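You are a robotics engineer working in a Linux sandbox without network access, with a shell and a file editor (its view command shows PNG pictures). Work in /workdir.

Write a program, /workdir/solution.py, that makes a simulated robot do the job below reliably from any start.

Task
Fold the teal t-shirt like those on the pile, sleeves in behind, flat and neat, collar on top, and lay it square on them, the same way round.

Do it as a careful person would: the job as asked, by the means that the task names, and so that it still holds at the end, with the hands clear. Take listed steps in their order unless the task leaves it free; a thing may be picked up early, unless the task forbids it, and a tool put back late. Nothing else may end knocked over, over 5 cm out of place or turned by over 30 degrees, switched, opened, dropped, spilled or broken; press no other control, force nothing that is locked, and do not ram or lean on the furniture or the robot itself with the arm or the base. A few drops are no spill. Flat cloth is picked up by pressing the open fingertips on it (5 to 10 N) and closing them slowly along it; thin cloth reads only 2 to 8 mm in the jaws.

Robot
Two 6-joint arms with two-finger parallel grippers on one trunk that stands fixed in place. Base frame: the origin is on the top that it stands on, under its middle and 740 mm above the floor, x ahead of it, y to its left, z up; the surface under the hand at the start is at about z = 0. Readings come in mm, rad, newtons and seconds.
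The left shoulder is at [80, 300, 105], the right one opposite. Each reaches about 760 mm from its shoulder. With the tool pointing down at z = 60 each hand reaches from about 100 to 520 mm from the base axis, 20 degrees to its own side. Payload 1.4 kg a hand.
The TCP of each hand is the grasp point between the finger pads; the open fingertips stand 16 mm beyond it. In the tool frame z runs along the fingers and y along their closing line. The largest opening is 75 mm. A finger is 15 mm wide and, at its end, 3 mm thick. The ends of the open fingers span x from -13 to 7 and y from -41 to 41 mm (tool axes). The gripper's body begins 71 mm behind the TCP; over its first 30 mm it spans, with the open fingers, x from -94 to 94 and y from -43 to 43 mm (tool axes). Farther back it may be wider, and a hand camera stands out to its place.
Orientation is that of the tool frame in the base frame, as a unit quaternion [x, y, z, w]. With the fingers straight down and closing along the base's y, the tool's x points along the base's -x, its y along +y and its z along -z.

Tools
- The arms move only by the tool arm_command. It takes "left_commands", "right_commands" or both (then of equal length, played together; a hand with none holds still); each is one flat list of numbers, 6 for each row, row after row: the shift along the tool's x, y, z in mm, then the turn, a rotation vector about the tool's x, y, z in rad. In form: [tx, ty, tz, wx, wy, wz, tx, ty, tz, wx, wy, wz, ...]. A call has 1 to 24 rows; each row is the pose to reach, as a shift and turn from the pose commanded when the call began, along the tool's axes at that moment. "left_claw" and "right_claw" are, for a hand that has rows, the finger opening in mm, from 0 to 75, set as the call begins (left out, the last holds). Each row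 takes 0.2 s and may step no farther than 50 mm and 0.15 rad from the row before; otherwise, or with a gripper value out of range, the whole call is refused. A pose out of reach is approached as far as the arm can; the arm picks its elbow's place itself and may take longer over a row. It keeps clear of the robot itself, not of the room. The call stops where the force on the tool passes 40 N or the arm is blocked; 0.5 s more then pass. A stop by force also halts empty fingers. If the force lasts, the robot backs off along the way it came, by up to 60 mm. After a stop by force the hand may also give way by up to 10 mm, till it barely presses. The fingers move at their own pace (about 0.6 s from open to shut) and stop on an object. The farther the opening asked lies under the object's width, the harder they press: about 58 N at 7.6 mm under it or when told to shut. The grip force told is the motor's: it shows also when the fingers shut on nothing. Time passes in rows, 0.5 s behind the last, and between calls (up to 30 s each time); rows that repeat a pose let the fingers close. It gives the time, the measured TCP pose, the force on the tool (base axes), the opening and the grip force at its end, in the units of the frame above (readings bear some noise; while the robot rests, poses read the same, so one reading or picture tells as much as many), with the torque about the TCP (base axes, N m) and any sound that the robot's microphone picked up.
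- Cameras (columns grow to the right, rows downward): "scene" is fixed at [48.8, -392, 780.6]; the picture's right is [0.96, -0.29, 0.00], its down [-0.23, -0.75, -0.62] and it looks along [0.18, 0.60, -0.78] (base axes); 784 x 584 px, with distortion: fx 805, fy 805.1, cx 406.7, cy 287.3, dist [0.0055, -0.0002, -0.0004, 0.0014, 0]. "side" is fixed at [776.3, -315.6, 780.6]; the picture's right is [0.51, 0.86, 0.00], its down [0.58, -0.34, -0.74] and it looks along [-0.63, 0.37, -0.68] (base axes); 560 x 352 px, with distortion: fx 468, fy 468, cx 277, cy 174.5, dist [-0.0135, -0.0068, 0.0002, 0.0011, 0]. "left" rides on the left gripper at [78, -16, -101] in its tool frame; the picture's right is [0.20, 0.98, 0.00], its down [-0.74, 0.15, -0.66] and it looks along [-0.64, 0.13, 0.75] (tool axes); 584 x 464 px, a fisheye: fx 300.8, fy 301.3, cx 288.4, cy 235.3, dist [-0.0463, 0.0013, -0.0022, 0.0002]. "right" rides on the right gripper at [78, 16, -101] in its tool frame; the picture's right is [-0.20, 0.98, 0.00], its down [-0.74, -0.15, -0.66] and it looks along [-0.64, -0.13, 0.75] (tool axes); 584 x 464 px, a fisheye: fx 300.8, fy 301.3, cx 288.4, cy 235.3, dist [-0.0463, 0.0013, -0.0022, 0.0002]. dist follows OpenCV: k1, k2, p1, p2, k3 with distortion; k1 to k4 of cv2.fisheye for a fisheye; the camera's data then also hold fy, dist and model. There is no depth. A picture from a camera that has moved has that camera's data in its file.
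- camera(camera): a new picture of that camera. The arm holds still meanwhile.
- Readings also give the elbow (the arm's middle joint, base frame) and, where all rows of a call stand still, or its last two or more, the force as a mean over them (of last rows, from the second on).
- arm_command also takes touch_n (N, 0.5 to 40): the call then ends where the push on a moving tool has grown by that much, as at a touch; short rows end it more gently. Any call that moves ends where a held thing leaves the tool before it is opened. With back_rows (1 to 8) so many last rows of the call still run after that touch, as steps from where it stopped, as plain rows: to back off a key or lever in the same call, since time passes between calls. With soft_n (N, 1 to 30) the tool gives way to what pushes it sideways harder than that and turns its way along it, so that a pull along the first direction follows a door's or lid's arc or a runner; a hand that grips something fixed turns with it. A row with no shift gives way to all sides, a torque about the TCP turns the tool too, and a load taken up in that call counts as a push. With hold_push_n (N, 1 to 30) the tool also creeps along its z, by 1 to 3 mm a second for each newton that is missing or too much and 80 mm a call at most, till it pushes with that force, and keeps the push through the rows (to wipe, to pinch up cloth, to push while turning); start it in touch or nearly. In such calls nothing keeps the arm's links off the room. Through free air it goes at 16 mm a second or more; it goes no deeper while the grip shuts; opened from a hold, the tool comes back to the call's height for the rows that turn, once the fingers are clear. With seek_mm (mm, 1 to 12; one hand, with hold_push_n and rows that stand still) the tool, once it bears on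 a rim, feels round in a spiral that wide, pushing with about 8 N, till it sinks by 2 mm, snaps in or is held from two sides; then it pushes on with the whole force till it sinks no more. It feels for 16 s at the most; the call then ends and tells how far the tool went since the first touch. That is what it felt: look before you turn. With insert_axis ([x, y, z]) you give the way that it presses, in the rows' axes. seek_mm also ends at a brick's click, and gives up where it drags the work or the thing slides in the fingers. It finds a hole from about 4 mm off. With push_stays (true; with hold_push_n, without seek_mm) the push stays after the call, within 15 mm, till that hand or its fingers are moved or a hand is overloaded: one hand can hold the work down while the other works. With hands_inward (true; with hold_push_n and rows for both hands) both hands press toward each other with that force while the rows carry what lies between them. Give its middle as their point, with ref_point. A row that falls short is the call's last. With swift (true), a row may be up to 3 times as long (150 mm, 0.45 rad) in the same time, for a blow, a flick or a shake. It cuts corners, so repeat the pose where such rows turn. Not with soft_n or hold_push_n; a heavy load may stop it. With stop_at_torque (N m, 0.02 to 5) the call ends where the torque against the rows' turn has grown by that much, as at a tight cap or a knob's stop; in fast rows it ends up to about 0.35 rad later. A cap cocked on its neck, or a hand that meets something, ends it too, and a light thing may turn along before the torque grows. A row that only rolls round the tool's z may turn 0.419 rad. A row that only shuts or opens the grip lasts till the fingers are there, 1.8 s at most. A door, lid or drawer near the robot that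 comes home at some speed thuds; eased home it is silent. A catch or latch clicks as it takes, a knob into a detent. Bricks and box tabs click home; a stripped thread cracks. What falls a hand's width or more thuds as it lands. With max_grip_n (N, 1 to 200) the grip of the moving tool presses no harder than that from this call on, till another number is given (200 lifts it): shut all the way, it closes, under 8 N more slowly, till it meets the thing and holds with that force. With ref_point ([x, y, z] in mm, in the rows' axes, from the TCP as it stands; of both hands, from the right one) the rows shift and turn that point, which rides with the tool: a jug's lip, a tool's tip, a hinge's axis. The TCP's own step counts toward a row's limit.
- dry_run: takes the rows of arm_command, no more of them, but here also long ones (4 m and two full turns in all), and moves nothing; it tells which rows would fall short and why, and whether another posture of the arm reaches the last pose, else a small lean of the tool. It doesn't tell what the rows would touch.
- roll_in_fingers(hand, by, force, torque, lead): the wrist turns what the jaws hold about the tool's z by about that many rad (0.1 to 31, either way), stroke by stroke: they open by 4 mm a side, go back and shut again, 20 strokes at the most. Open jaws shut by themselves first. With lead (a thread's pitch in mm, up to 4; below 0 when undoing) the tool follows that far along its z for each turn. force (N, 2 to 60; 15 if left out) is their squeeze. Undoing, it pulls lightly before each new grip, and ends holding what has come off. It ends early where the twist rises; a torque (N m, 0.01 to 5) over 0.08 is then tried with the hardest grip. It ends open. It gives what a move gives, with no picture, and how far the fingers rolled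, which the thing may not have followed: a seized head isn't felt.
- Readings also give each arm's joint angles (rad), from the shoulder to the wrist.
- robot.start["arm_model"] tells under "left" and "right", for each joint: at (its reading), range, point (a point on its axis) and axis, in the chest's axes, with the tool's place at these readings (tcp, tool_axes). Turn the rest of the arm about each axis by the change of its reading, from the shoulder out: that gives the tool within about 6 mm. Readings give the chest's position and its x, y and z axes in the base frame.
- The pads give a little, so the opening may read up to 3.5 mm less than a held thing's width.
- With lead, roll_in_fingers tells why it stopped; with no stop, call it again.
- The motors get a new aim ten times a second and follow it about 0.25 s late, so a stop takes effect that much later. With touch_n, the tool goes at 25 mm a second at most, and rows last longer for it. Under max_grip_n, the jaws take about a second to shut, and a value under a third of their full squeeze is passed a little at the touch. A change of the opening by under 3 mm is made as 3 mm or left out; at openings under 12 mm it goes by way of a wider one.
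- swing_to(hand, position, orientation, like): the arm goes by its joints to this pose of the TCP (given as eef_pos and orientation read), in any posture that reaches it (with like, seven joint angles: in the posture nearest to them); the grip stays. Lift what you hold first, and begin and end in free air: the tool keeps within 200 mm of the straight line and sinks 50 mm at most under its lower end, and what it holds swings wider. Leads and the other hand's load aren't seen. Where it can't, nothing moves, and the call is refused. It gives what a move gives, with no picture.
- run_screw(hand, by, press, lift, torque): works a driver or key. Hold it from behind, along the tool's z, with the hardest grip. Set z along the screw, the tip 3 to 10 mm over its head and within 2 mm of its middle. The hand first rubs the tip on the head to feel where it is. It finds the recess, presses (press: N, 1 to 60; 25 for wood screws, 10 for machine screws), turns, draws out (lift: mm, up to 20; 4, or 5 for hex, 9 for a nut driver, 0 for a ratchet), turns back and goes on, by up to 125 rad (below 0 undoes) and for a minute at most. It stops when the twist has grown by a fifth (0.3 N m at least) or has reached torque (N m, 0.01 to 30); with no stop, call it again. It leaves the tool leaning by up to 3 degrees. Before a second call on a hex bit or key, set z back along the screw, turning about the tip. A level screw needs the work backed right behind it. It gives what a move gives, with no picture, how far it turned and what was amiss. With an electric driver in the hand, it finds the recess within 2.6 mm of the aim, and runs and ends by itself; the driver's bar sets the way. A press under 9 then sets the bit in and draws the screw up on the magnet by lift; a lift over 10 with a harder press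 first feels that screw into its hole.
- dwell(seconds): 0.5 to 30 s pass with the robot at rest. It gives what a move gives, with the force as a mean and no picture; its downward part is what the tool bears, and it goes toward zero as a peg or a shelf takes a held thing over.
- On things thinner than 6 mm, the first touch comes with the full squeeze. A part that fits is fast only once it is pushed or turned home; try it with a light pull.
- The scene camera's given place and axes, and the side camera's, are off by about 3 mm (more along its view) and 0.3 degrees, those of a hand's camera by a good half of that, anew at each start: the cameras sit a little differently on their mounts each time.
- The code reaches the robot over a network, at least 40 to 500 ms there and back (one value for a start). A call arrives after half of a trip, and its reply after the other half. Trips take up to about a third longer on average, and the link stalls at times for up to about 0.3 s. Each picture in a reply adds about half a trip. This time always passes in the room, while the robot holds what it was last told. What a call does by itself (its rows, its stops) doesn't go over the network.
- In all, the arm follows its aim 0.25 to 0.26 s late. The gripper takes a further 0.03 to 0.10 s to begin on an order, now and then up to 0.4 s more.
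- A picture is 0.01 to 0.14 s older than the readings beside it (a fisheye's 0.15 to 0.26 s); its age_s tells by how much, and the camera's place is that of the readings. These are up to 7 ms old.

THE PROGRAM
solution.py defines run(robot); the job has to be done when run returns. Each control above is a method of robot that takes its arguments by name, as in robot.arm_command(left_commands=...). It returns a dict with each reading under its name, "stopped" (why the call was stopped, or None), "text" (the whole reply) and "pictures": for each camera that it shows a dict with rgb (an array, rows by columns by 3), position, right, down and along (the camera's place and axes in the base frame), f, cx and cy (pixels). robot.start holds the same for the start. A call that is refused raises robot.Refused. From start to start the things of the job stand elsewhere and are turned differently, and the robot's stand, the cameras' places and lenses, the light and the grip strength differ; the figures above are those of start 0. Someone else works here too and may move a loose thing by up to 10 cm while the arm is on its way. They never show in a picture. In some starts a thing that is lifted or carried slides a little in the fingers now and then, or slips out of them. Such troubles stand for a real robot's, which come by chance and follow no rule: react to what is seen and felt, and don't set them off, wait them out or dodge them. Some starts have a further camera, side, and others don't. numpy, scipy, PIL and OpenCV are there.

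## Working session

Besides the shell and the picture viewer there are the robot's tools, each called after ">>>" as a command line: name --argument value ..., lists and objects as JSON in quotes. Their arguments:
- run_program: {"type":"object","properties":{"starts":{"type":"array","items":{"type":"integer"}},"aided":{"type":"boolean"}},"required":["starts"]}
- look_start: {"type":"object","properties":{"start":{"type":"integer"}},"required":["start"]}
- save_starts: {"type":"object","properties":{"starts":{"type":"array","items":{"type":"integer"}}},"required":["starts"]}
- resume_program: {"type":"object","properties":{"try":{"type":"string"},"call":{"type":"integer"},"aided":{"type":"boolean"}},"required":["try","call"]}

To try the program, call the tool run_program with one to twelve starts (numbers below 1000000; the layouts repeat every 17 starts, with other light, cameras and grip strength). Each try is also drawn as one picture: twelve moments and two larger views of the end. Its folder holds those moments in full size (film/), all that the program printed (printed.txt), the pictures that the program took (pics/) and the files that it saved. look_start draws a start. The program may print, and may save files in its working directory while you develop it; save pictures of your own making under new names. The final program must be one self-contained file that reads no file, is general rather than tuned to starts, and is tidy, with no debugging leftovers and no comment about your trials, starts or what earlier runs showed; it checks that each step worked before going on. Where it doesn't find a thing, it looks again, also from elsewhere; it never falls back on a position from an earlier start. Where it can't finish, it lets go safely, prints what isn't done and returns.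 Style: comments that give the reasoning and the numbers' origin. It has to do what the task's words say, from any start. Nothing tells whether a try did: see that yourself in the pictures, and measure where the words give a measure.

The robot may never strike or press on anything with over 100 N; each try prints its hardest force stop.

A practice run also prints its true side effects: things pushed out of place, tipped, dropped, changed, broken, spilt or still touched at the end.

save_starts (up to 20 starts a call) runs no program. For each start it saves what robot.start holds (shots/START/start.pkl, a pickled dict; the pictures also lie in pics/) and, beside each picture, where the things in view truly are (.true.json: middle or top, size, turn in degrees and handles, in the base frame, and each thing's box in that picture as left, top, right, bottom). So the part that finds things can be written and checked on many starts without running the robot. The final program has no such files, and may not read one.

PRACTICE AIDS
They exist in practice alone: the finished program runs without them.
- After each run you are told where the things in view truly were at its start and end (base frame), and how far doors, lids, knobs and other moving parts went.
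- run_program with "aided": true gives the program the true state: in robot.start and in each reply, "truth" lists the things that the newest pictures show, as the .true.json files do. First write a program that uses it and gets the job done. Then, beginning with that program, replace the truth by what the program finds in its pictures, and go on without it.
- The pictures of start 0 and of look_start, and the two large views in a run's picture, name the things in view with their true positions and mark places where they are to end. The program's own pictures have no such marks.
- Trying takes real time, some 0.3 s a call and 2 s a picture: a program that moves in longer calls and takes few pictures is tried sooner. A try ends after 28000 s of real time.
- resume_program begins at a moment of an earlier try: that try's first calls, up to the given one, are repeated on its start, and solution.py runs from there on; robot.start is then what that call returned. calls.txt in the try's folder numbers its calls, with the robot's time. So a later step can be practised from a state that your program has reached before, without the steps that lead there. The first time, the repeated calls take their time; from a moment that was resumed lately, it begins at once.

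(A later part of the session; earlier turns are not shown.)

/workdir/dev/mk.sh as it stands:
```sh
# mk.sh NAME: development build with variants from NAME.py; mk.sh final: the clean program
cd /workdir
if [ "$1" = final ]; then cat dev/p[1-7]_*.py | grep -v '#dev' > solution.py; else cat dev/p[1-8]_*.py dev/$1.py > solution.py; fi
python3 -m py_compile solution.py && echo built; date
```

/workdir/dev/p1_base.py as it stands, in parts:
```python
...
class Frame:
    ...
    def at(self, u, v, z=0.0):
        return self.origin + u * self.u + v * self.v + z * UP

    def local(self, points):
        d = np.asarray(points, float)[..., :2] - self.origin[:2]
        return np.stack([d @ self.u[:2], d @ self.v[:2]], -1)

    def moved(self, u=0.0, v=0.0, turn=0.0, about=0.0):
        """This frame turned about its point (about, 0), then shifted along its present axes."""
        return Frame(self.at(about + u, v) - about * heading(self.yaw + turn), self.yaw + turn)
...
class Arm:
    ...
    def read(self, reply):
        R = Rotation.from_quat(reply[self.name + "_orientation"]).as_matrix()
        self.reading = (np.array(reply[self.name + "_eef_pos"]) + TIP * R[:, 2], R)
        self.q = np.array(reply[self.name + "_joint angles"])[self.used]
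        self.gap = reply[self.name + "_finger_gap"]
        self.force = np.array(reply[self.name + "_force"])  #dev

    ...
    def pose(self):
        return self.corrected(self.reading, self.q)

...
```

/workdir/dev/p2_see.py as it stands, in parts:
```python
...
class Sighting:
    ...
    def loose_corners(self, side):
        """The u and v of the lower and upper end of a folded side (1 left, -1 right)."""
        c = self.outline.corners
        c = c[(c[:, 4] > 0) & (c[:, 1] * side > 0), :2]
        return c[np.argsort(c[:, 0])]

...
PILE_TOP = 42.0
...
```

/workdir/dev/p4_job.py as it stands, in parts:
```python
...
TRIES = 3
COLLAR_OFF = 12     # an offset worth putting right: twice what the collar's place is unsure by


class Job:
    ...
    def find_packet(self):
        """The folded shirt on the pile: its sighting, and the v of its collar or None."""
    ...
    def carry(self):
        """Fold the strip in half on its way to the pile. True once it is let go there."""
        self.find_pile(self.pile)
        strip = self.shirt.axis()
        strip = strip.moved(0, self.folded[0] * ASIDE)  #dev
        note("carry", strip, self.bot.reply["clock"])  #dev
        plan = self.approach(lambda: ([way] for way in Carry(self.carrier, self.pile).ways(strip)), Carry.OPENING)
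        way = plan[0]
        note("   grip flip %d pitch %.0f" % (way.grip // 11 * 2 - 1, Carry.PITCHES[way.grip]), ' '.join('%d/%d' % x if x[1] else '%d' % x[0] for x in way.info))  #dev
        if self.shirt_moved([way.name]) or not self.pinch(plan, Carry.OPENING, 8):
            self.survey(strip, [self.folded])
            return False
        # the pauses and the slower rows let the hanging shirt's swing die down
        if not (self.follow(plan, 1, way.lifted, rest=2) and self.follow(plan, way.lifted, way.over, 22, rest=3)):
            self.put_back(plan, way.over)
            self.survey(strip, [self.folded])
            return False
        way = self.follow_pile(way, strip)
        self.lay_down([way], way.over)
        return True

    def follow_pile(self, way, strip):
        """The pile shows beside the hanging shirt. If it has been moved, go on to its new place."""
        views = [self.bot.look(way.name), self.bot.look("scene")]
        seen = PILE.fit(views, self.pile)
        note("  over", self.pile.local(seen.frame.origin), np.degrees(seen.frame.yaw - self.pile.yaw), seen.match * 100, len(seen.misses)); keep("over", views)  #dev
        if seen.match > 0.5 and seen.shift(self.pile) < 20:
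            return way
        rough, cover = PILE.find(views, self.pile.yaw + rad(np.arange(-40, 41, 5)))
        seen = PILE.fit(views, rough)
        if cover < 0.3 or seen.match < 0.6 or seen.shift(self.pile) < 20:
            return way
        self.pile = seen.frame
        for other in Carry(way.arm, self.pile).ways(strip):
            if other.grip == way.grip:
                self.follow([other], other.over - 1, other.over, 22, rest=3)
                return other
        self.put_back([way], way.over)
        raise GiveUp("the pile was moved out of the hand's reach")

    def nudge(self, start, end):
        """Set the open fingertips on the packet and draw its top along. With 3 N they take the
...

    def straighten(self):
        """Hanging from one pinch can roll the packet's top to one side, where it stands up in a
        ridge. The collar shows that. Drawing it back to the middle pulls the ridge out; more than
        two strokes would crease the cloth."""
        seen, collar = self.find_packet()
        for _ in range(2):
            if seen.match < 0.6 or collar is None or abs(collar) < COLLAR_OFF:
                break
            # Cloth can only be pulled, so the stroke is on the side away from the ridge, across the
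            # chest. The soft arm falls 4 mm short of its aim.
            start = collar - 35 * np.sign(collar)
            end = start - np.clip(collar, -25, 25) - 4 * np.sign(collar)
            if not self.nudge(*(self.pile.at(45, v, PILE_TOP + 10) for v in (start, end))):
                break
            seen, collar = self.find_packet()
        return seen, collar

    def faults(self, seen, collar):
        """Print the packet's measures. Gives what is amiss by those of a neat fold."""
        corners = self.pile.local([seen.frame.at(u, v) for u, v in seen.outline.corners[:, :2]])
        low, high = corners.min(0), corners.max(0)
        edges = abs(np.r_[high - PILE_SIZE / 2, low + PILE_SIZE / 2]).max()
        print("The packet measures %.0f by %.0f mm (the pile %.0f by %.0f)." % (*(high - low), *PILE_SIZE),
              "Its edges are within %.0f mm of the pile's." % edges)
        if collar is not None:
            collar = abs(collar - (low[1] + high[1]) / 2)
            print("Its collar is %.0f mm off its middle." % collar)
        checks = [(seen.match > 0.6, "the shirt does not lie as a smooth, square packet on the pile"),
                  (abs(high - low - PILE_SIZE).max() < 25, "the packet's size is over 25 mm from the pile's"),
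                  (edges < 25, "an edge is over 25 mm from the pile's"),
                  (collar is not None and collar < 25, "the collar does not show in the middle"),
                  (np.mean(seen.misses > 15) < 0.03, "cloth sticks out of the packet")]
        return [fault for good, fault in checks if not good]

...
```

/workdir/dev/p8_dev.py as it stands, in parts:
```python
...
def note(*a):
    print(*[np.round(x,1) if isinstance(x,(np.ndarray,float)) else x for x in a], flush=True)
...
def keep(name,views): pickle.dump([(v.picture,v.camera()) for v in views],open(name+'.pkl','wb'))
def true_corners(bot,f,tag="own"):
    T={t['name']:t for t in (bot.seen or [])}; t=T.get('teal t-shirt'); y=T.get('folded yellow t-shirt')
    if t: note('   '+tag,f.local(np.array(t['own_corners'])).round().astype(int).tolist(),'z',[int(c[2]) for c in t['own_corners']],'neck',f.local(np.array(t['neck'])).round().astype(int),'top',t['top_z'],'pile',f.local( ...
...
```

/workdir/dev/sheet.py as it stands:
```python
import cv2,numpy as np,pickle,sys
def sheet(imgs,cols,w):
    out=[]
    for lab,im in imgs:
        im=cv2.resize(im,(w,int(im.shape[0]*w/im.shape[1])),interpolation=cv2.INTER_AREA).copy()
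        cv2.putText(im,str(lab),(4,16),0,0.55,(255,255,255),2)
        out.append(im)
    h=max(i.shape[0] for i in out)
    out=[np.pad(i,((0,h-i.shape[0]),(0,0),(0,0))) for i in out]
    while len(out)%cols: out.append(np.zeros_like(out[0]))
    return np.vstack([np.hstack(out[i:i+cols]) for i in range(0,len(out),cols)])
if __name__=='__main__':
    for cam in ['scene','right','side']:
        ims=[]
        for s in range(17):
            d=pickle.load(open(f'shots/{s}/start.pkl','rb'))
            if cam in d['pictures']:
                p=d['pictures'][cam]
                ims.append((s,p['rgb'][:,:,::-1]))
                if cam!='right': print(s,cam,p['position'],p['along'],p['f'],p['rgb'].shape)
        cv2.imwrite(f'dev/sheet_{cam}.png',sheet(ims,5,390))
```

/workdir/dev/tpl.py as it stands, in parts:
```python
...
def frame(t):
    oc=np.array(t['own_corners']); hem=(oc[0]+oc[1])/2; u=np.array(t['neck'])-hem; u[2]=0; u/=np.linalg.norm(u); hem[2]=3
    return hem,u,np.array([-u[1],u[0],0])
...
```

View /workdir/dev/v.png

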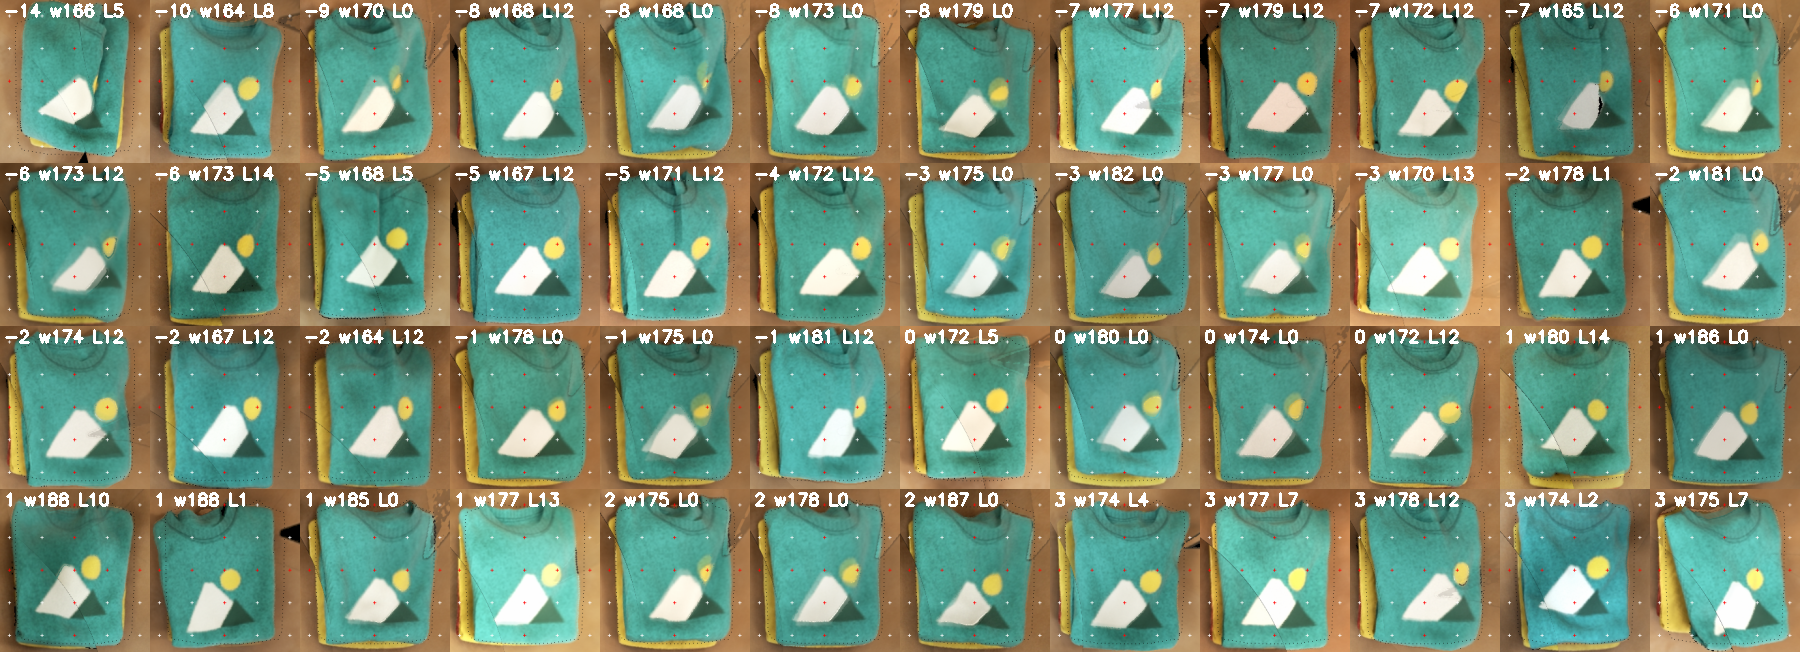

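```bash
cd /workdir/dev; python3 - <<'E'
s=open('p4_job.py').read()
s=s.replace("        strip = strip.moved(0, self.folded[0] * ASIDE)  #dev\n","        strip = strip.moved(0, ASIDE); note('aside', ASIDE)  #dev\n")
s=s.replace("""len(seen.misses)); keep("over", views)  #dev""","""len(seen.misses)); keep("over", views); true_corners(self.bot, self.pile, "hang"); note("  hand", self.pile.local(way.arm.pose[0]).round(), way.arm.pose[0][2])  #dev""")
a=s.index("    def straighten("); b=s.index("    def faults(")
s=s[:a]+'''    def straighten(self):
        """Hanging from one pinch can roll the packet's top to one side, or leave a pleat in it.
        The first shows in the collar's place; the second in the shoulders, which otherwise come
        out a little wider than they lay on the table. Cloth can only be pulled, so a stroke starts
        on the side to which the top is to go."""
        width = sum(abs(self.shirt.loose_corners(side)[1, 1]) for side in (1, -1))
        seen, collar = self.find_packet()
        # each stroke may crease the cloth, so the next needs a better reason
        for off, lost in ((12, 4), (14, 6), (20, 9)):
            left, right = (self.pile.local(seen.frame.at(*seen.loose_corners(side)[1]))[1] for side in (1, -1))
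            if seen.match < 0.6:
                break
            if collar is not None and abs(collar) > off:
                start, shift = collar - 35 * np.sign(collar), -np.clip(collar, -25, 25)
            elif width - (left - right) > lost:
                start, shift = (left - 30, 16) if left < -right else (right + 30, -16)
            else:
                break
            end = start + shift + 4 * np.sign(shift)        # the soft arm falls 4 mm short of its aim
            if not self.nudge(*(self.pile.at(45, v, PILE_TOP + 10) for v in (start, end))):
                break
            seen, collar = self.find_packet()
        return seen, collar

'''+s[b:]
s=s.replace("COLLAR_OFF = 12     # an offset worth putting right: twice what the collar's place is unsure by\n","")
open('p4_job.py','w').write(s)
E
cat > e39.py <<'E'
ASIDE=0
def vary(n):
    globals()['ASIDE']=-7 if n%17 in (5,14) else 4
    note('variant',ASIDE)
E
sh mk.sh e39; python3 -c "
b=23800+510; print([b+l+17*k for l,k in [(0,0),(0,1),(0,2),(0,3),(12,0),(12,1),(12,2),(12,3),(12,4),(5,0),(5,1),(14,1)]], b%17)"
```

```text
built
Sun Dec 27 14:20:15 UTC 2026
[24310, 24327, 24344, 24361, 24322, 24339, 24356, 24373, 24390, 24315, 24332, 24341] 0
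```

>>> run_program --starts '[24310,24327,24344,24361,24322,24339,24356,24373,24390,24315,24332,24341]' --aided true

```text
start 24310: the program ran to its end; ended at 120 s after 66 calls; force stops 0; side effects: none; picture: runs/062_start24310/film.png
truly, at the start (base frame, mm): teal t-shirt middle [302.0, -14.0, 2.0], its own corners (two of the hem, then the upper outer ends) [[25.0, -83.0, 2.0], [279.0, -299.0, 2.0], [568.0, -90.0, 3.0], [183.0, 236.0, 3.0]], the middle of its top edge [433.0, 140.0, 2.0], 100% lying open; folded yellow t-shirt middle [498.0, -328.0, 31.0], turned -35.0 degrees; folded red t-shirt middle [507.0, -318.0, 10.0], turned -37.0 degrees; starch tin middle [177.0, 559.0, 159.0], turned -45.0 degrees
truly, at the end (base frame, mm): teal t-shirt middle [500.0, -328.0, 58.0], its own corners (two of the hem, then the upper outer ends) [[527.0, -256.0, 47.0], [537.0, -271.0, 56.0], [500.0, -235.0, 53.0], [577.0, -306.0, 69.0]], the middle of its top edge [546.0, -232.0, 49.0], 25% lying open; starch tin middle [177.0, 559.0, 159.0], turned -45.0 degrees; folded yellow t-shirt middle [498.0, -328.0, 31.0], turned -35.0 degrees; folded red t-shirt middle [507.0, -318.0, 10.0], turned -37.0 degrees; soap tin middle [85.0, 651.0, 139.0], turned -45.0 degrees

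start 24327: the program ran to its end; ended at 115 s after 74 calls; force stops 0; side effects: none; picture: runs/062_start24327/film.png
truly, at the start (base frame, mm): teal t-shirt middle [302.0, -14.0, 2.0], its own corners (two of the hem, then the upper outer ends) [[25.0, -83.0, 2.0], [279.0, -299.0, 2.0], [568.0, -90.0, 3.0], [183.0, 236.0, 3.0]], the middle of its top edge [433.0, 140.0, 2.0], 100% lying open; folded yellow t-shirt middle [498.0, -328.0, 31.0], turned -35.0 degrees; folded red t-shirt middle [507.0, -318.0, 10.0], turned -37.0 degrees; starch tin middle [177.0, 559.0, 159.0], turned -45.0 degrees
truly, at the end (base frame, mm): teal t-shirt middle [494.0, -333.0, 57.0], its own corners (two of the hem, then the upper outer ends) [[512.0, -275.0, 49.0], [529.0, -269.0, 52.0], [495.0, -263.0, 52.0], [565.0, -298.0, 61.0]], the middle of its top edge [563.0, -246.0, 47.0], 26% lying open; starch tin middle [177.0, 559.0, 159.0], turned -45.0 degrees; folded yellow t-shirt middle [498.0, -328.0, 31.0], turned -35.0 degrees; folded red t-shirt middle [507.0, -318.0, 10.0], turned -37.0 degrees; soap tin middle [85.0, 651.0, 139.0], turned -45.0 degrees

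start 24344: the program ran to its end; ended at 108 s after 66 calls; force stops 0; side effects: none; picture: runs/062_start24344/film.png
truly, at the start (base frame, mm): teal t-shirt middle [302.0, -14.0, 2.0], its own corners (two of the hem, then the upper outer ends) [[25.0, -83.0, 2.0], [279.0, -299.0, 2.0], [568.0, -90.0, 3.0], [183.0, 236.0, 3.0]], the middle of its top edge [433.0, 140.0, 2.0], 100% lying open; folded yellow t-shirt middle [498.0, -328.0, 31.0], turned -35.0 degrees; folded red t-shirt middle [507.0, -318.0, 10.0], turned -37.0 degrees; starch tin middle [177.0, 559.0, 159.0], turned -45.0 degrees
truly, at the end (base frame, mm): teal t-shirt middle [498.0, -333.0, 60.0], its own corners (two of the hem, then the upper outer ends) [[520.0, -284.0, 50.0], [525.0, -273.0, 58.0], [501.0, -257.0, 55.0], [570.0, -303.0, 65.0]], the middle of its top edge [555.0, -239.0, 43.0], 26% lying open; starch tin middle [177.0, 559.0, 159.0], turned -45.0 degrees; folded yellow t-shirt middle [498.0, -328.0, 31.0], turned -35.0 degrees; folded red t-shirt middle [507.0, -318.0, 10.0], turned -37.0 degrees; soap tin middle [85.0, 651.0, 139.0], turned -45.0 degrees

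start 24361: the program ran to its end; ended at 112 s after 66 calls; force stops 0; side effects: none; picture: runs/062_start24361/film.png
truly, at the start (base frame, mm): teal t-shirt middle [302.0, -14.0, 2.0], its own corners (two of the hem, then the upper outer ends) [[25.0, -83.0, 2.0], [279.0, -299.0, 2.0], [568.0, -90.0, 3.0], [183.0, 236.0, 3.0]], the middle of its top edge [433.0, 140.0, 2.0], 100% lying open; folded yellow t-shirt middle [498.0, -328.0, 31.0], turned -35.0 degrees; folded red t-shirt middle [507.0, -318.0, 10.0], turned -37.0 degrees; starch tin middle [177.0, 559.0, 159.0], turned -45.0 degrees
truly, at the end (base frame, mm): teal t-shirt middle [502.0, -330.0, 58.0], its own corners (two of the hem, then the upper outer ends) [[534.0, -266.0, 56.0], [543.0, -264.0, 51.0], [486.0, -237.0, 56.0], [569.0, -299.0, 69.0]], the middle of its top edge [558.0, -239.0, 43.0], 26% lying open; starch tin middle [177.0, 559.0, 159.0], turned -45.0 degrees; folded yellow t-shirt middle [498.0, -328.0, 31.0], turned -35.0 degrees; folded red t-shirt middle [507.0, -318.0, 10.0], turned -37.0 degrees; soap tin middle [85.0, 651.0, 139.0], turned -45.0 degrees

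start 24322: the program ran to its end; ended at 103 s after 65 calls; force stops 0; side effects: none; picture: runs/062_start24322/film.png
truly, at the start (base frame, mm): teal t-shirt middle [280.0, -7.0, 2.0], its own corners (two of the hem, then the upper outer ends) [[13.0, -108.0, 2.0], [290.0, -292.0, 2.0], [553.0, -51.0, 3.0], [133.0, 228.0, 3.0]], the middle of its top edge [392.0, 162.0, 2.0], 100% lying open; folded yellow t-shirt middle [421.0, -280.0, 31.0], turned -24.0 degrees; folded red t-shirt middle [431.0, -273.0, 10.0], turned -27.0 degrees; starch tin middle [177.0, 559.0, 159.0], turned -45.0 degrees
truly, at the end (base frame, mm): teal t-shirt middle [422.0, -290.0, 58.0], its own corners (two of the hem, then the upper outer ends) [[436.0, -238.0, 49.0], [440.0, -233.0, 59.0], [380.0, -201.0, 44.0], [498.0, -245.0, 59.0]], the middle of its top edge [477.0, -180.0, 42.0], 27% lying open; folded yellow t-shirt middle [421.0, -280.0, 31.0], turned -24.0 degrees; folded red t-shirt middle [431.0, -273.0, 10.0], turned -27.0 degrees; starch tin middle [177.0, 559.0, 159.0], turned -45.0 degrees; soap tin middle [85.0, 651.0, 139.0], turned -45.0 degrees

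start 24339: the program ran to its end; ended at 104 s after 65 calls; force stops 0; side effects: none; picture: runs/062_start24339/film.png
truly, at the start (base frame, mm): teal t-shirt middle [280.0, -7.0, 2.0], its own corners (two of the hem, then the upper outer ends) [[13.0, -108.0, 2.0], [290.0, -292.0, 2.0], [553.0, -51.0, 3.0], [133.0, 228.0, 3.0]], the middle of its top edge [392.0, 162.0, 2.0], 100% lying open; folded yellow t-shirt middle [421.0, -280.0, 31.0], turned -24.0 degrees; folded red t-shirt middle [431.0, -273.0, 10.0], turned -27.0 degrees
truly, at the end (base frame, mm): teal t-shirt middle [429.0, -292.0, 57.0], its own corners (two of the hem, then the upper outer ends) [[448.0, -240.0, 52.0], [444.0, -234.0, 60.0], [399.0, -205.0, 48.0], [513.0, -263.0, 58.0]], the middle of its top edge [483.0, -178.0, 49.0], 27% lying open; folded yellow t-shirt middle [421.0, -280.0, 31.0], turned -24.0 degrees; folded red t-shirt middle [431.0, -273.0, 10.0], turned -27.0 degrees

start 24356: the program ran to its end; ended at 123 s after 81 calls; force stops 0; side effects: none; picture: runs/062_start24356/film.png
truly, at the start (base frame, mm): teal t-shirt middle [280.0, -7.0, 2.0], its own corners (two of the hem, then the upper outer ends) [[13.0, -108.0, 2.0], [290.0, -292.0, 2.0], [553.0, -51.0, 3.0], [133.0, 228.0, 3.0]], the middle of its top edge [392.0, 162.0, 2.0], 100% lying open; folded yellow t-shirt middle [421.0, -280.0, 31.0], turned -24.0 degrees; folded red t-shirt middle [431.0, -273.0, 10.0], turned -27.0 degrees; starch tin middle [177.0, 559.0, 159.0], turned -45.0 degrees
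truly, at the end (base frame, mm): teal t-shirt middle [425.0, -293.0, 56.0], its own corners (two of the hem, then the upper outer ends) [[428.0, -227.0, 45.0], [441.0, -252.0, 57.0], [393.0, -207.0, 47.0], [493.0, -261.0, 53.0]], the middle of its top edge [470.0, -179.0, 43.0], 26% lying open; folded yellow t-shirt middle [421.0, -281.0, 31.0], turned -24.0 degrees; folded red t-shirt middle [431.0, -273.0, 10.0], turned -27.0 degrees; starch tin middle [177.0, 559.0, 159.0], turned -45.0 degrees; soap tin middle [85.0, 651.0, 139.0], turned -45.0 degrees

start 24373: the program ran to its end; ended at 94 s after 65 calls; force stops 0; side effects: none; picture: runs/062_start24373/film.png
truly, at the start (base frame, mm): teal t-shirt middle [280.0, -7.0, 2.0], its own corners (two of the hem, then the upper outer ends) [[13.0, -108.0, 2.0], [290.0, -292.0, 2.0], [553.0, -51.0, 3.0], [133.0, 228.0, 3.0]], the middle of its top edge [392.0, 162.0, 2.0], 100% lying open; folded yellow t-shirt middle [421.0, -280.0, 31.0], turned -24.0 degrees; folded red t-shirt middle [431.0, -273.0, 10.0], turned -27.0 degrees; starch tin middle [177.0, 559.0, 159.0], turned -45.0 degrees
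truly, at the end (base frame, mm): teal t-shirt middle [421.0, -292.0, 59.0], its own corners (two of the hem, then the upper outer ends) [[436.0, -236.0, 51.0], [438.0, -228.0, 54.0], [430.0, -231.0, 50.0], [492.0, -247.0, 62.0]], the middle of its top edge [471.0, -178.0, 61.0], 26% lying open; folded yellow t-shirt middle [421.0, -280.0, 31.0], turned -24.0 degrees; folded red t-shirt middle [431.0, -273.0, 10.0], turned -27.0 degrees; starch tin middle [177.0, 559.0, 159.0], turned -45.0 degrees; soap tin middle [85.0, 651.0, 139.0], turned -45.0 degrees

start 24390: the program ran to its end; ended at 125 s after 73 calls; force stops 0; side effects: none; picture: runs/062_start24390/film.png
truly, at the start (base frame, mm): teal t-shirt middle [280.0, -7.0, 2.0], its own corners (two of the hem, then the upper outer ends) [[13.0, -108.0, 2.0], [290.0, -292.0, 2.0], [553.0, -51.0, 3.0], [133.0, 228.0, 3.0]], the middle of its top edge [392.0, 162.0, 2.0], 100% lying open; folded yellow t-shirt middle [421.0, -280.0, 31.0], turned -24.0 degrees; folded red t-shirt middle [431.0, -273.0, 10.0], turned -27.0 degrees; starch tin middle [177.0, 559.0, 159.0], turned -45.0 degrees
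truly, at the end (base frame, mm): teal t-shirt middle [421.0, -289.0, 56.0], its own corners (two of the hem, then the upper outer ends) [[440.0, -225.0, 52.0], [438.0, -214.0, 52.0], [383.0, -210.0, 48.0], [490.0, -252.0, 65.0]], the middle of its top edge [474.0, -190.0, 52.0], 25% lying open; folded yellow t-shirt middle [421.0, -280.0, 31.0], turned -24.0 degrees; folded red t-shirt middle [431.0, -273.0, 10.0], turned -27.0 degrees; starch tin middle [177.0, 559.0, 159.0], turned -45.0 degrees; soap tin middle [85.0, 651.0, 139.0], turned -45.0 degrees

start 24315: the program ran to its end; ended at 122 s after 67 calls; force stops 0; side effects: none; picture: runs/062_start24315/film.png
truly, at the start (base frame, mm): teal t-shirt middle [387.0, 105.0, 2.0], its own corners (two of the hem, then the upper outer ends) [[193.0, 314.0, 2.0], [127.0, -12.0, 2.0], [449.0, -165.0, 3.0], [550.0, 329.0, 3.0]], the middle of its top edge [586.0, 64.0, 2.0], 100% lying open; folded yellow t-shirt middle [295.0, -350.0, 31.0], turned -98.0 degrees; folded red t-shirt middle [304.0, -365.0, 10.0], turned -101.0 degrees; button tin middle [670.0, -460.0, 146.0], turned -90.0 degrees; starch tin middle [670.0, 520.0, 159.0], turned -90.0 degrees; soap tin middle [670.0, 650.0, 139.0], turned -90.0 degrees
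truly, at the end (base frame, mm): teal t-shirt middle [293.0, -348.0, 59.0], its own corners (two of the hem, then the upper outer ends) [[352.0, -347.0, 49.0], [350.0, -361.0, 50.0], [352.0, -314.0, 47.0], [363.0, -410.0, 55.0]], the middle of its top edge [413.0, -368.0, 39.0], 27% lying open; folded yellow t-shirt middle [295.0, -350.0, 31.0], turned -98.0 degrees; folded red t-shirt middle [304.0, -365.0, 10.0], turned -101.0 degrees; button tin middle [670.0, -460.0, 146.0], turned -90.0 degrees; starch tin middle [670.0, 520.0, 159.0], turned -90.0 degrees

start 24332: the program ran to its end; ended at 153 s after 83 calls; force stops 0; side effects: none; picture: runs/062_start24332/film.png
truly, at the start (base frame, mm): teal t-shirt middle [387.0, 105.0, 2.0], its own corners (two of the hem, then the upper outer ends) [[193.0, 314.0, 2.0], [127.0, -12.0, 2.0], [449.0, -165.0, 3.0], [550.0, 329.0, 3.0]], the middle of its top edge [586.0, 64.0, 2.0], 100% lying open; folded yellow t-shirt middle [295.0, -350.0, 31.0], turned -98.0 degrees; folded red t-shirt middle [304.0, -365.0, 10.0], turned -101.0 degrees; button tin middle [670.0, -460.0, 146.0], turned -90.0 degrees; starch tin middle [670.0, 520.0, 159.0], turned -90.0 degrees; soap tin middle [670.0, 650.0, 139.0], turned -90.0 degrees
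truly, at the end (base frame, mm): teal t-shirt middle [292.0, -338.0, 57.0], its own corners (two of the hem, then the upper outer ends) [[368.0, -321.0, 51.0], [367.0, -340.0, 49.0], [349.0, -286.0, 66.0], [326.0, -387.0, 55.0]], the middle of its top edge [388.0, -382.0, 43.0], 25% lying open; folded yellow t-shirt middle [295.0, -350.0, 31.0], turned -98.0 degrees; folded red t-shirt middle [304.0, -365.0, 10.0], turned -101.0 degrees; button tin middle [670.0, -460.0, 146.0], turned -90.0 degrees

start 24341: the program ran to its end; ended at 133 s after 66 calls; force stops 0; side effects: none; picture: runs/062_start24341/film.png
truly, at the start (base frame, mm): teal t-shirt middle [392.0, 85.0, 2.0], its own corners (two of the hem, then the upper outer ends) [[231.0, 321.0, 2.0], [117.0, 8.0, 2.0], [413.0, -191.0, 3.0], [586.0, 283.0, 3.0]], the middle of its top edge [582.0, 16.0, 2.0], 100% lying open; folded yellow t-shirt middle [318.0, -377.0, 31.0], turned -98.0 degrees; folded red t-shirt middle [326.0, -393.0, 10.0], turned -100.0 degrees; button tin middle [670.0, -460.0, 146.0], turned -90.0 degrees; starch tin middle [670.0, 520.0, 159.0], turned -90.0 degrees; soap tin middle [670.0, 650.0, 139.0], turned -90.0 degrees
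truly, at the end (base frame, mm): teal t-shirt middle [318.0, -369.0, 62.0], its own corners (two of the hem, then the upper outer ends) [[391.0, -351.0, 43.0], [380.0, -359.0, 53.0], [378.0, -327.0, 74.0], [385.0, -419.0, 57.0]], the middle of its top edge [421.0, -388.0, 44.0], 25% lying open; folded yellow t-shirt middle [318.0, -377.0, 31.0], turned -98.0 degrees; folded red t-shirt middle [326.0, -393.0, 10.0], turned -100.0 degrees; button tin middle [670.0, -460.0, 146.0], turned -90.0 degrees
```

```bash
cd /workdir/dev; N=3 COLS=9 W=200 python3 pk.py 062 | paste - - | cut -c1-250 | sed 's/strip //; s/[\x27,]//g'; for d in ../runs/062*; do echo $(echo $d | sed 's/.*start//') $(grep -h " hang\|  hand" $d/log.txt | sed 's/pile .*None//' ); done | cut -c1-170
```

```text
24310 L0 4 [-71 -93 75 85]	     [105 -86 | 63 -82 top 83 neck 13 seam 8.0]
24315 L5 -7 [-72 -91 71 85]	     [93 -90 | 81 -68 top 85 neck -4 seam 1.0]
24322 L12 4 [-66 -81 67 91]	     [91 -91 | 62 -82 top 79 neck -13 seam 1.0]
24327 L0 4 [-72 -90 73 89]	     [87 -97 | 70 -83 top 85 neck -23 seam -28.0]  L29 [96 -90 | 72 -82 top 81 neck -7 seam -13.0]
24332 L5 -7 [-72 -83 71 87]	     [70 -98 | 99 -66 top 89 neck -39 seam -30.0]  L29 [79 -92 | 98 -64 top 87 neck -28 seam -21.0]  L25 [87 -89 | 100 -63 top 86 neck -21 seam -6.0]
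24339 L12 4 [-67 -88 68 85]	     [73 -102 | 73 -85 top 79 neck -12 seam -8.0]
24341 L14 -7 [-74 -88 72 91]	     [97 -90 | 79 -61 top 86 neck 3 seam -10.0]
24344 L0 4 [-68 -88 68 92]	     [100 -85 | 64 -98 top 83 neck 4 seam -3.0]
24356 L12 4 [-67 -86 68 88]	     [97 -78 | 67 -98 top 82 neck 6 seam 26.0]  R-29 [87 -79 | 72 -98 top 81 neck 3 seam 0.0]  R-20 [86 -83 | 72 -96 top 80 neck -1 seam -5.0]
24361 L0 4 [-76 -87 77 88]	     [103 -90 | 64 -90 top 80 neck 0 seam 1.0]
24373 L12 4 [-67 -84 68 91]	     [92 -88 | 69 -97 top 89 neck -4 seam 0.0]
24390 L12 4 [-59 -81 59 88]	     [85 -93 | 58 -84 top 79 neck -15 seam -18.0]  L22 [89 -92 | 62 -82 top 79 neck -12 seam -8.0]
24310 hang [[97, 13], [98, 5], [119, 39], [153, -28]] z [91, 101, 107, 137] neck [120 -1] top 289.0 [120. 1.] hand [113. 2.] 274.8
24315 hang [[99, 9], [122, 10], [99, 46], [142, -35]] z [104, 116, 127, 123] neck [136 15] top 305.0 [119. 8.] hand [115. -5.] 276.5
24322 hang [[91, -3], [106, 10], [123, 68], [143, -49]] z [113, 112, 120, 122] neck [130 -11] top 297.0 [120. -3.] hand [114. 3.] 272.7
24327 hang [[95, 3], [134, 15], [113, 25], [145, -39]] z [105, 105, 120, 129] neck [188 -20] top 294.0 [123. -3.] hand [115. 3.] 276.0
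24332 hang [[97, 17], [128, 19], [120, 49], [137, -26]] z [85, 105, 138, 148] neck [187 -18] top 305.0 [125. 4.] hand [118. -5.] 277.2
24339 hang [[89, 6], [120, 25], [125, 47], [125, -50]] z [114, 117, 110, 133] neck [157 -9] top 296.0 [118. 0.] hand [114. 4.] 275.2
24341 hang [[83, 40], [96, 28], [115, 64], [134, -24]] z [54, 106, 133, 123] neck [133 13] top 299.0 [117. 11.] hand [115. -1.] 275.5
24344 hang [[94, 0], [115, 14], [132, 39], [152, -42]] z [100, 110, 126, 140] neck [145 0] top 290.0 [126. -2.] hand [115. 3.] 273.8
24356 hang [[116, 18], [108, 13], [131, 56], [132, -43]] z [101, 124, 115, 137] neck [136 0] top 296.0 [121. -1.] hand [115. 4.] 275.3
24361 hang [[97, 10], [107, 7], [128, 65], [151, -29]] z [92, 90, 123, 137] neck [128 6] top 294.0 [121. 4.] hand [115. 4.] 274.9
24373 hang [[83, 2], [111, 9], [109, 18], [123, -49]] z [102, 103, 114, 128] neck [165 -21] top 293.0 [117. -5.] hand [113. 2.] 276.0
24390 hang [[94, 2], [109, 12], [138, 57], [148, -43]] z [97, 98, 126, 132] neck [133 -12] top 292.0 [123. -3.] hand [113. 4.] 274.4
```

View /workdir/dev/v.png

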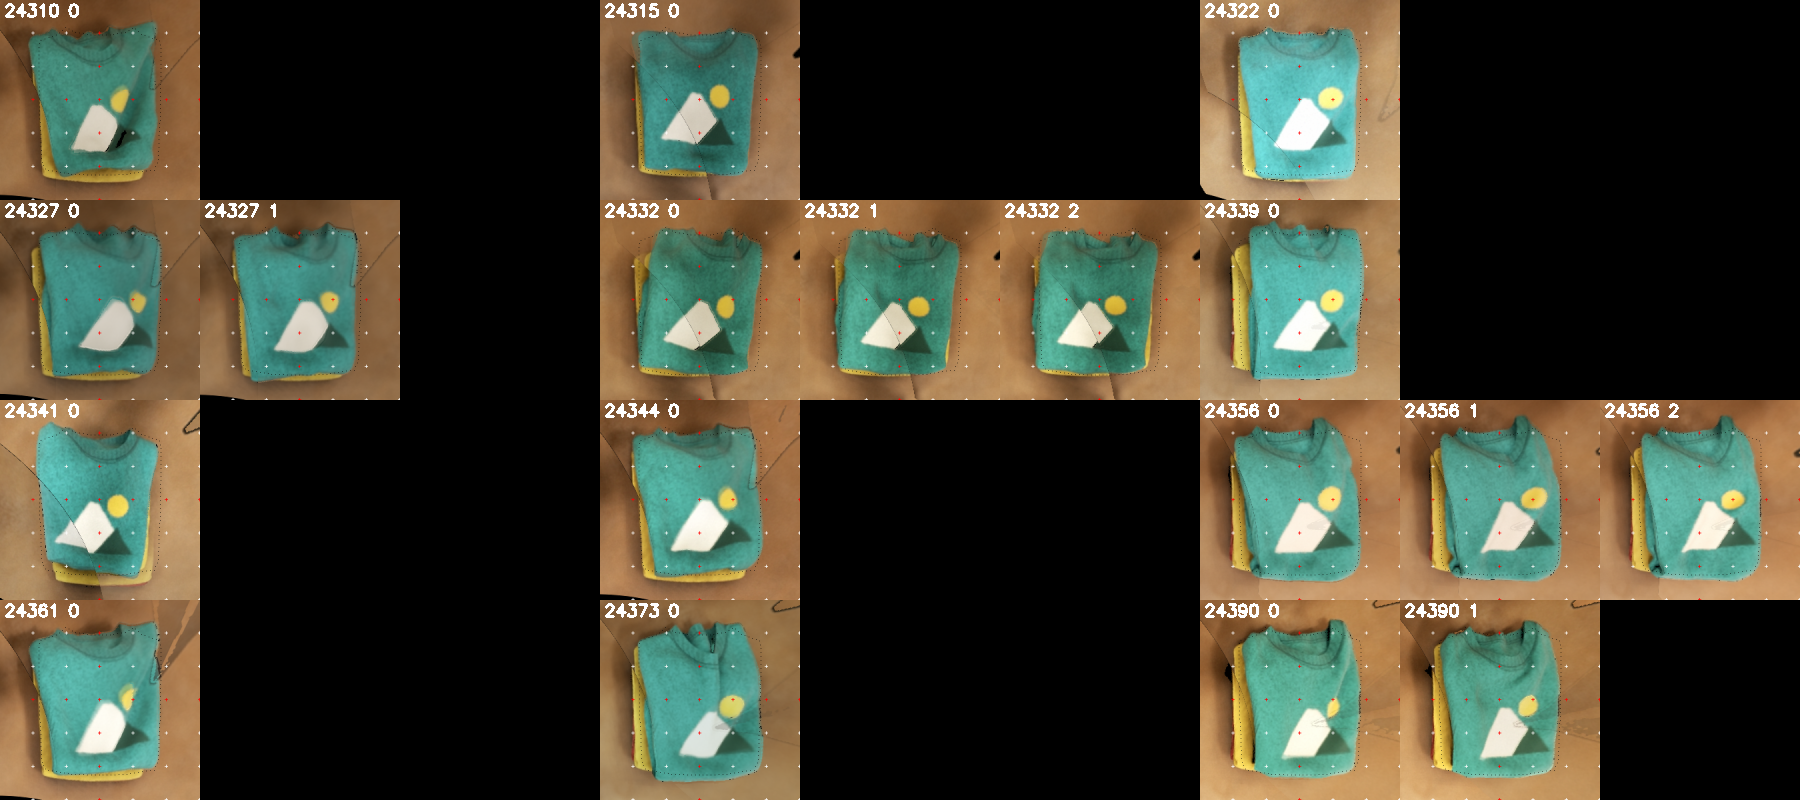

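```bash
cd /workdir/dev; cat > t56.py <<'E'
# where the carrying pinch really lands, and the skew that follows
import sys,glob,re,numpy as np,ast,collections
R=[]
for d in sorted(glob.glob('/workdir/runs/0[56]*_start*')):
    n=int(d.split('start')[-1]); r=int(d.split('/')[-1][:3])
    if r<53: continue
    L=[re.sub(r'\s+',' ',l).strip() for l in open(d+'/log.txt')]
    num=lambda s:[float(x) for x in re.findall(r'-?\d+\.?\d*',s)]
    side=num([l for l in L if l.startswith('side')][0])[0]
    off=side*num(L[0])[0] if r in(60,61) else 0
    if r>61: off=num([l for l in L if l.startswith('aside')][0])[0]
    i=[i for i,l in enumerate(L) if l.startswith('carry')][-1]; yaw=np.radians(num(L[i])[2])
    g=num([l for l in L[i:] if l.startswith('grip')][0]); sh=num([l for l in L[i:] if l.startswith('shut')][0]); dn=num([l for l in L[i:] if l.startswith('down')][0])
    p=np.array(ast.literal_eval([l for l in L[i:] if l.startswith('plan True')][0][10:])[0][2][:2])-[80,-300]; e=p/np.hypot(*p); t=np.array([-e[1],e[0]]); v=np.array([-np.sin(yaw),np.cos(yaw)])
    q=[l for l in L if l.startswith('PACKET')][0].split(); c=list(map(float,q[6:8]+q[9:11]))
    hv=num([l for l in L[i:] if l.startswith('hover')][0])
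    R.append((n%17,off,g[0],g[1],np.dot(sh[:2],e),np.dot(sh[:2],t),np.dot(sh[:2],v),e@v,np.hypot(*p),hv[4],sum(c[:2])/2-sum(c[2:])/2,sum(c[2:])/2))
A=np.array(R)
print('L n flip pitch radial tang lat e.v reach hovv skew0 near0')
X=A[:,1]; k=np.polyfit(X[np.isin(A[:,0],(0,12,13))],A[np.isin(A[:,0],(0,12,13)),10:12],1)[0]; print('slopes',k.round(2))
A[:,10:12]-=np.outer(X,k)
for l in range(17):
    M=A[A[:,0]==l]
    if len(M): print('%2d %2d'%(l,len(M)),*['%6.1f'%x for x in M[:,2:].mean(0)],' sd',M[:,[6,10]].std(0).round(1))
for nm,cols in (('lat',[6]),('lat,flip',[6,2]),('lat,e.v',[6,7]),('lat,pitch',[6,3]),('e.v,flip',[7,2])):
    X=np.c_[np.ones(len(A)),A[:,cols]]; c=np.linalg.lstsq(X,A[:,10],rcond=None)[0]; print(nm,c.round(2),(A[:,10]-X@c).std().round(1),A[:,10].std().round(1))
E
python3 t56.py
```

```text
Traceback (most recent call last):
  File "/workdir/dev/t56.py", line 7, in <module>
    L=[re.sub(r'\s+',' ',l).strip() for l in open(d+'/log.txt')]
                                             ~~~~^^^^^^^^^^^^^^
FileNotFoundError: [Errno 2] No such file or directory: '/workdir/runs/059_start34018/log.txt'
```

```bash
cd /workdir/dev; ls; cat mk.sh; wc -l p1_base.py p2_see.py p3_cloth.py p4_job.py; cat e39.py
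```

```text
base0.py
cal.pkl
cal.py
cal2.py
cam.py
e1.py
e10.py
e11.py
e12.py
e13.py
e14.py
e15.py
e16.py
e17.py
e18.py
e19.py
e2.py
e20.py
e21.py
e22.py
e23.py
e24.py
e25.py
e26.py
e27.py
e28.py
e29.py
e3.py
e30.py
e31.py
e32.py
e33.py
e34.py
e35.py
e36.py
e37.py
e38.py
e39.py
e4.py
e5.py
e6.py
e7.py
e8.py
e9.py
err7.pkl
fb.pkl
fit2.py
fit3.py
fitballs.py
kin.py
lay.py
mast.pkl
mk.sh
mock.py
ms.py
off.py
old
old_p1.txt
own.pkl
own.sh
p1_base.py
p2_see.py
p3_cloth.py
p4_job.py
p8_dev.py
pk.py
ps.py
q.py
queue.json
rep.py
rmock.py
rs.py
rv.py
sheet.py
sheet_right.png
sheet_scene.png
sheet_side.png
state
sum.sh
t1.py
t10.py
t11.py
t12.py
t13.py
t14.py
t15.py
t16.py
t17.py
t18.py
t19.py
t2.py
t20.py
t21.py
t22.py
t23.py
t24.py
t25.py
t26.py
t27.py
t28.py
t29.py
t3.py
t30.py
t31.py
t32.py
t33.py
t34.py
t35.py
t36.py
t37.py
t38.py
t39.py
t4.py
t40.py
t41.py
t42.py
t43.npy
t43.py
t44.py
t45.py
t46.py
t47.py
t48.py
t49.py
t5.py
t50.py
t51.py
t52.py
t53.py
t54.py
t55.py
t56.py
t6.py
t7.py
t8.py
t9.py
tpl.py
v.png
v1.png
v2.png
# mk.sh NAME: development build with variants from NAME.py; mk.sh final: the clean program
cd /workdir
if [ "$1" = final ]; then cat dev/p[1-7]_*.py | grep -v '#dev' > solution.py; else cat dev/p[1-8]_*.py dev/$1.py > solution.py; fi
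python3 -m py_compile solution.py && echo built; date
  372 p1_base.py
  311 p2_see.py
  239 p3_cloth.py
  361 p4_job.py
 1283 total
ASIDE=0
def vary(n):
    globals()['ASIDE']=-7 if n%17 in (5,14) else 4
    note('variant',ASIDE)
```

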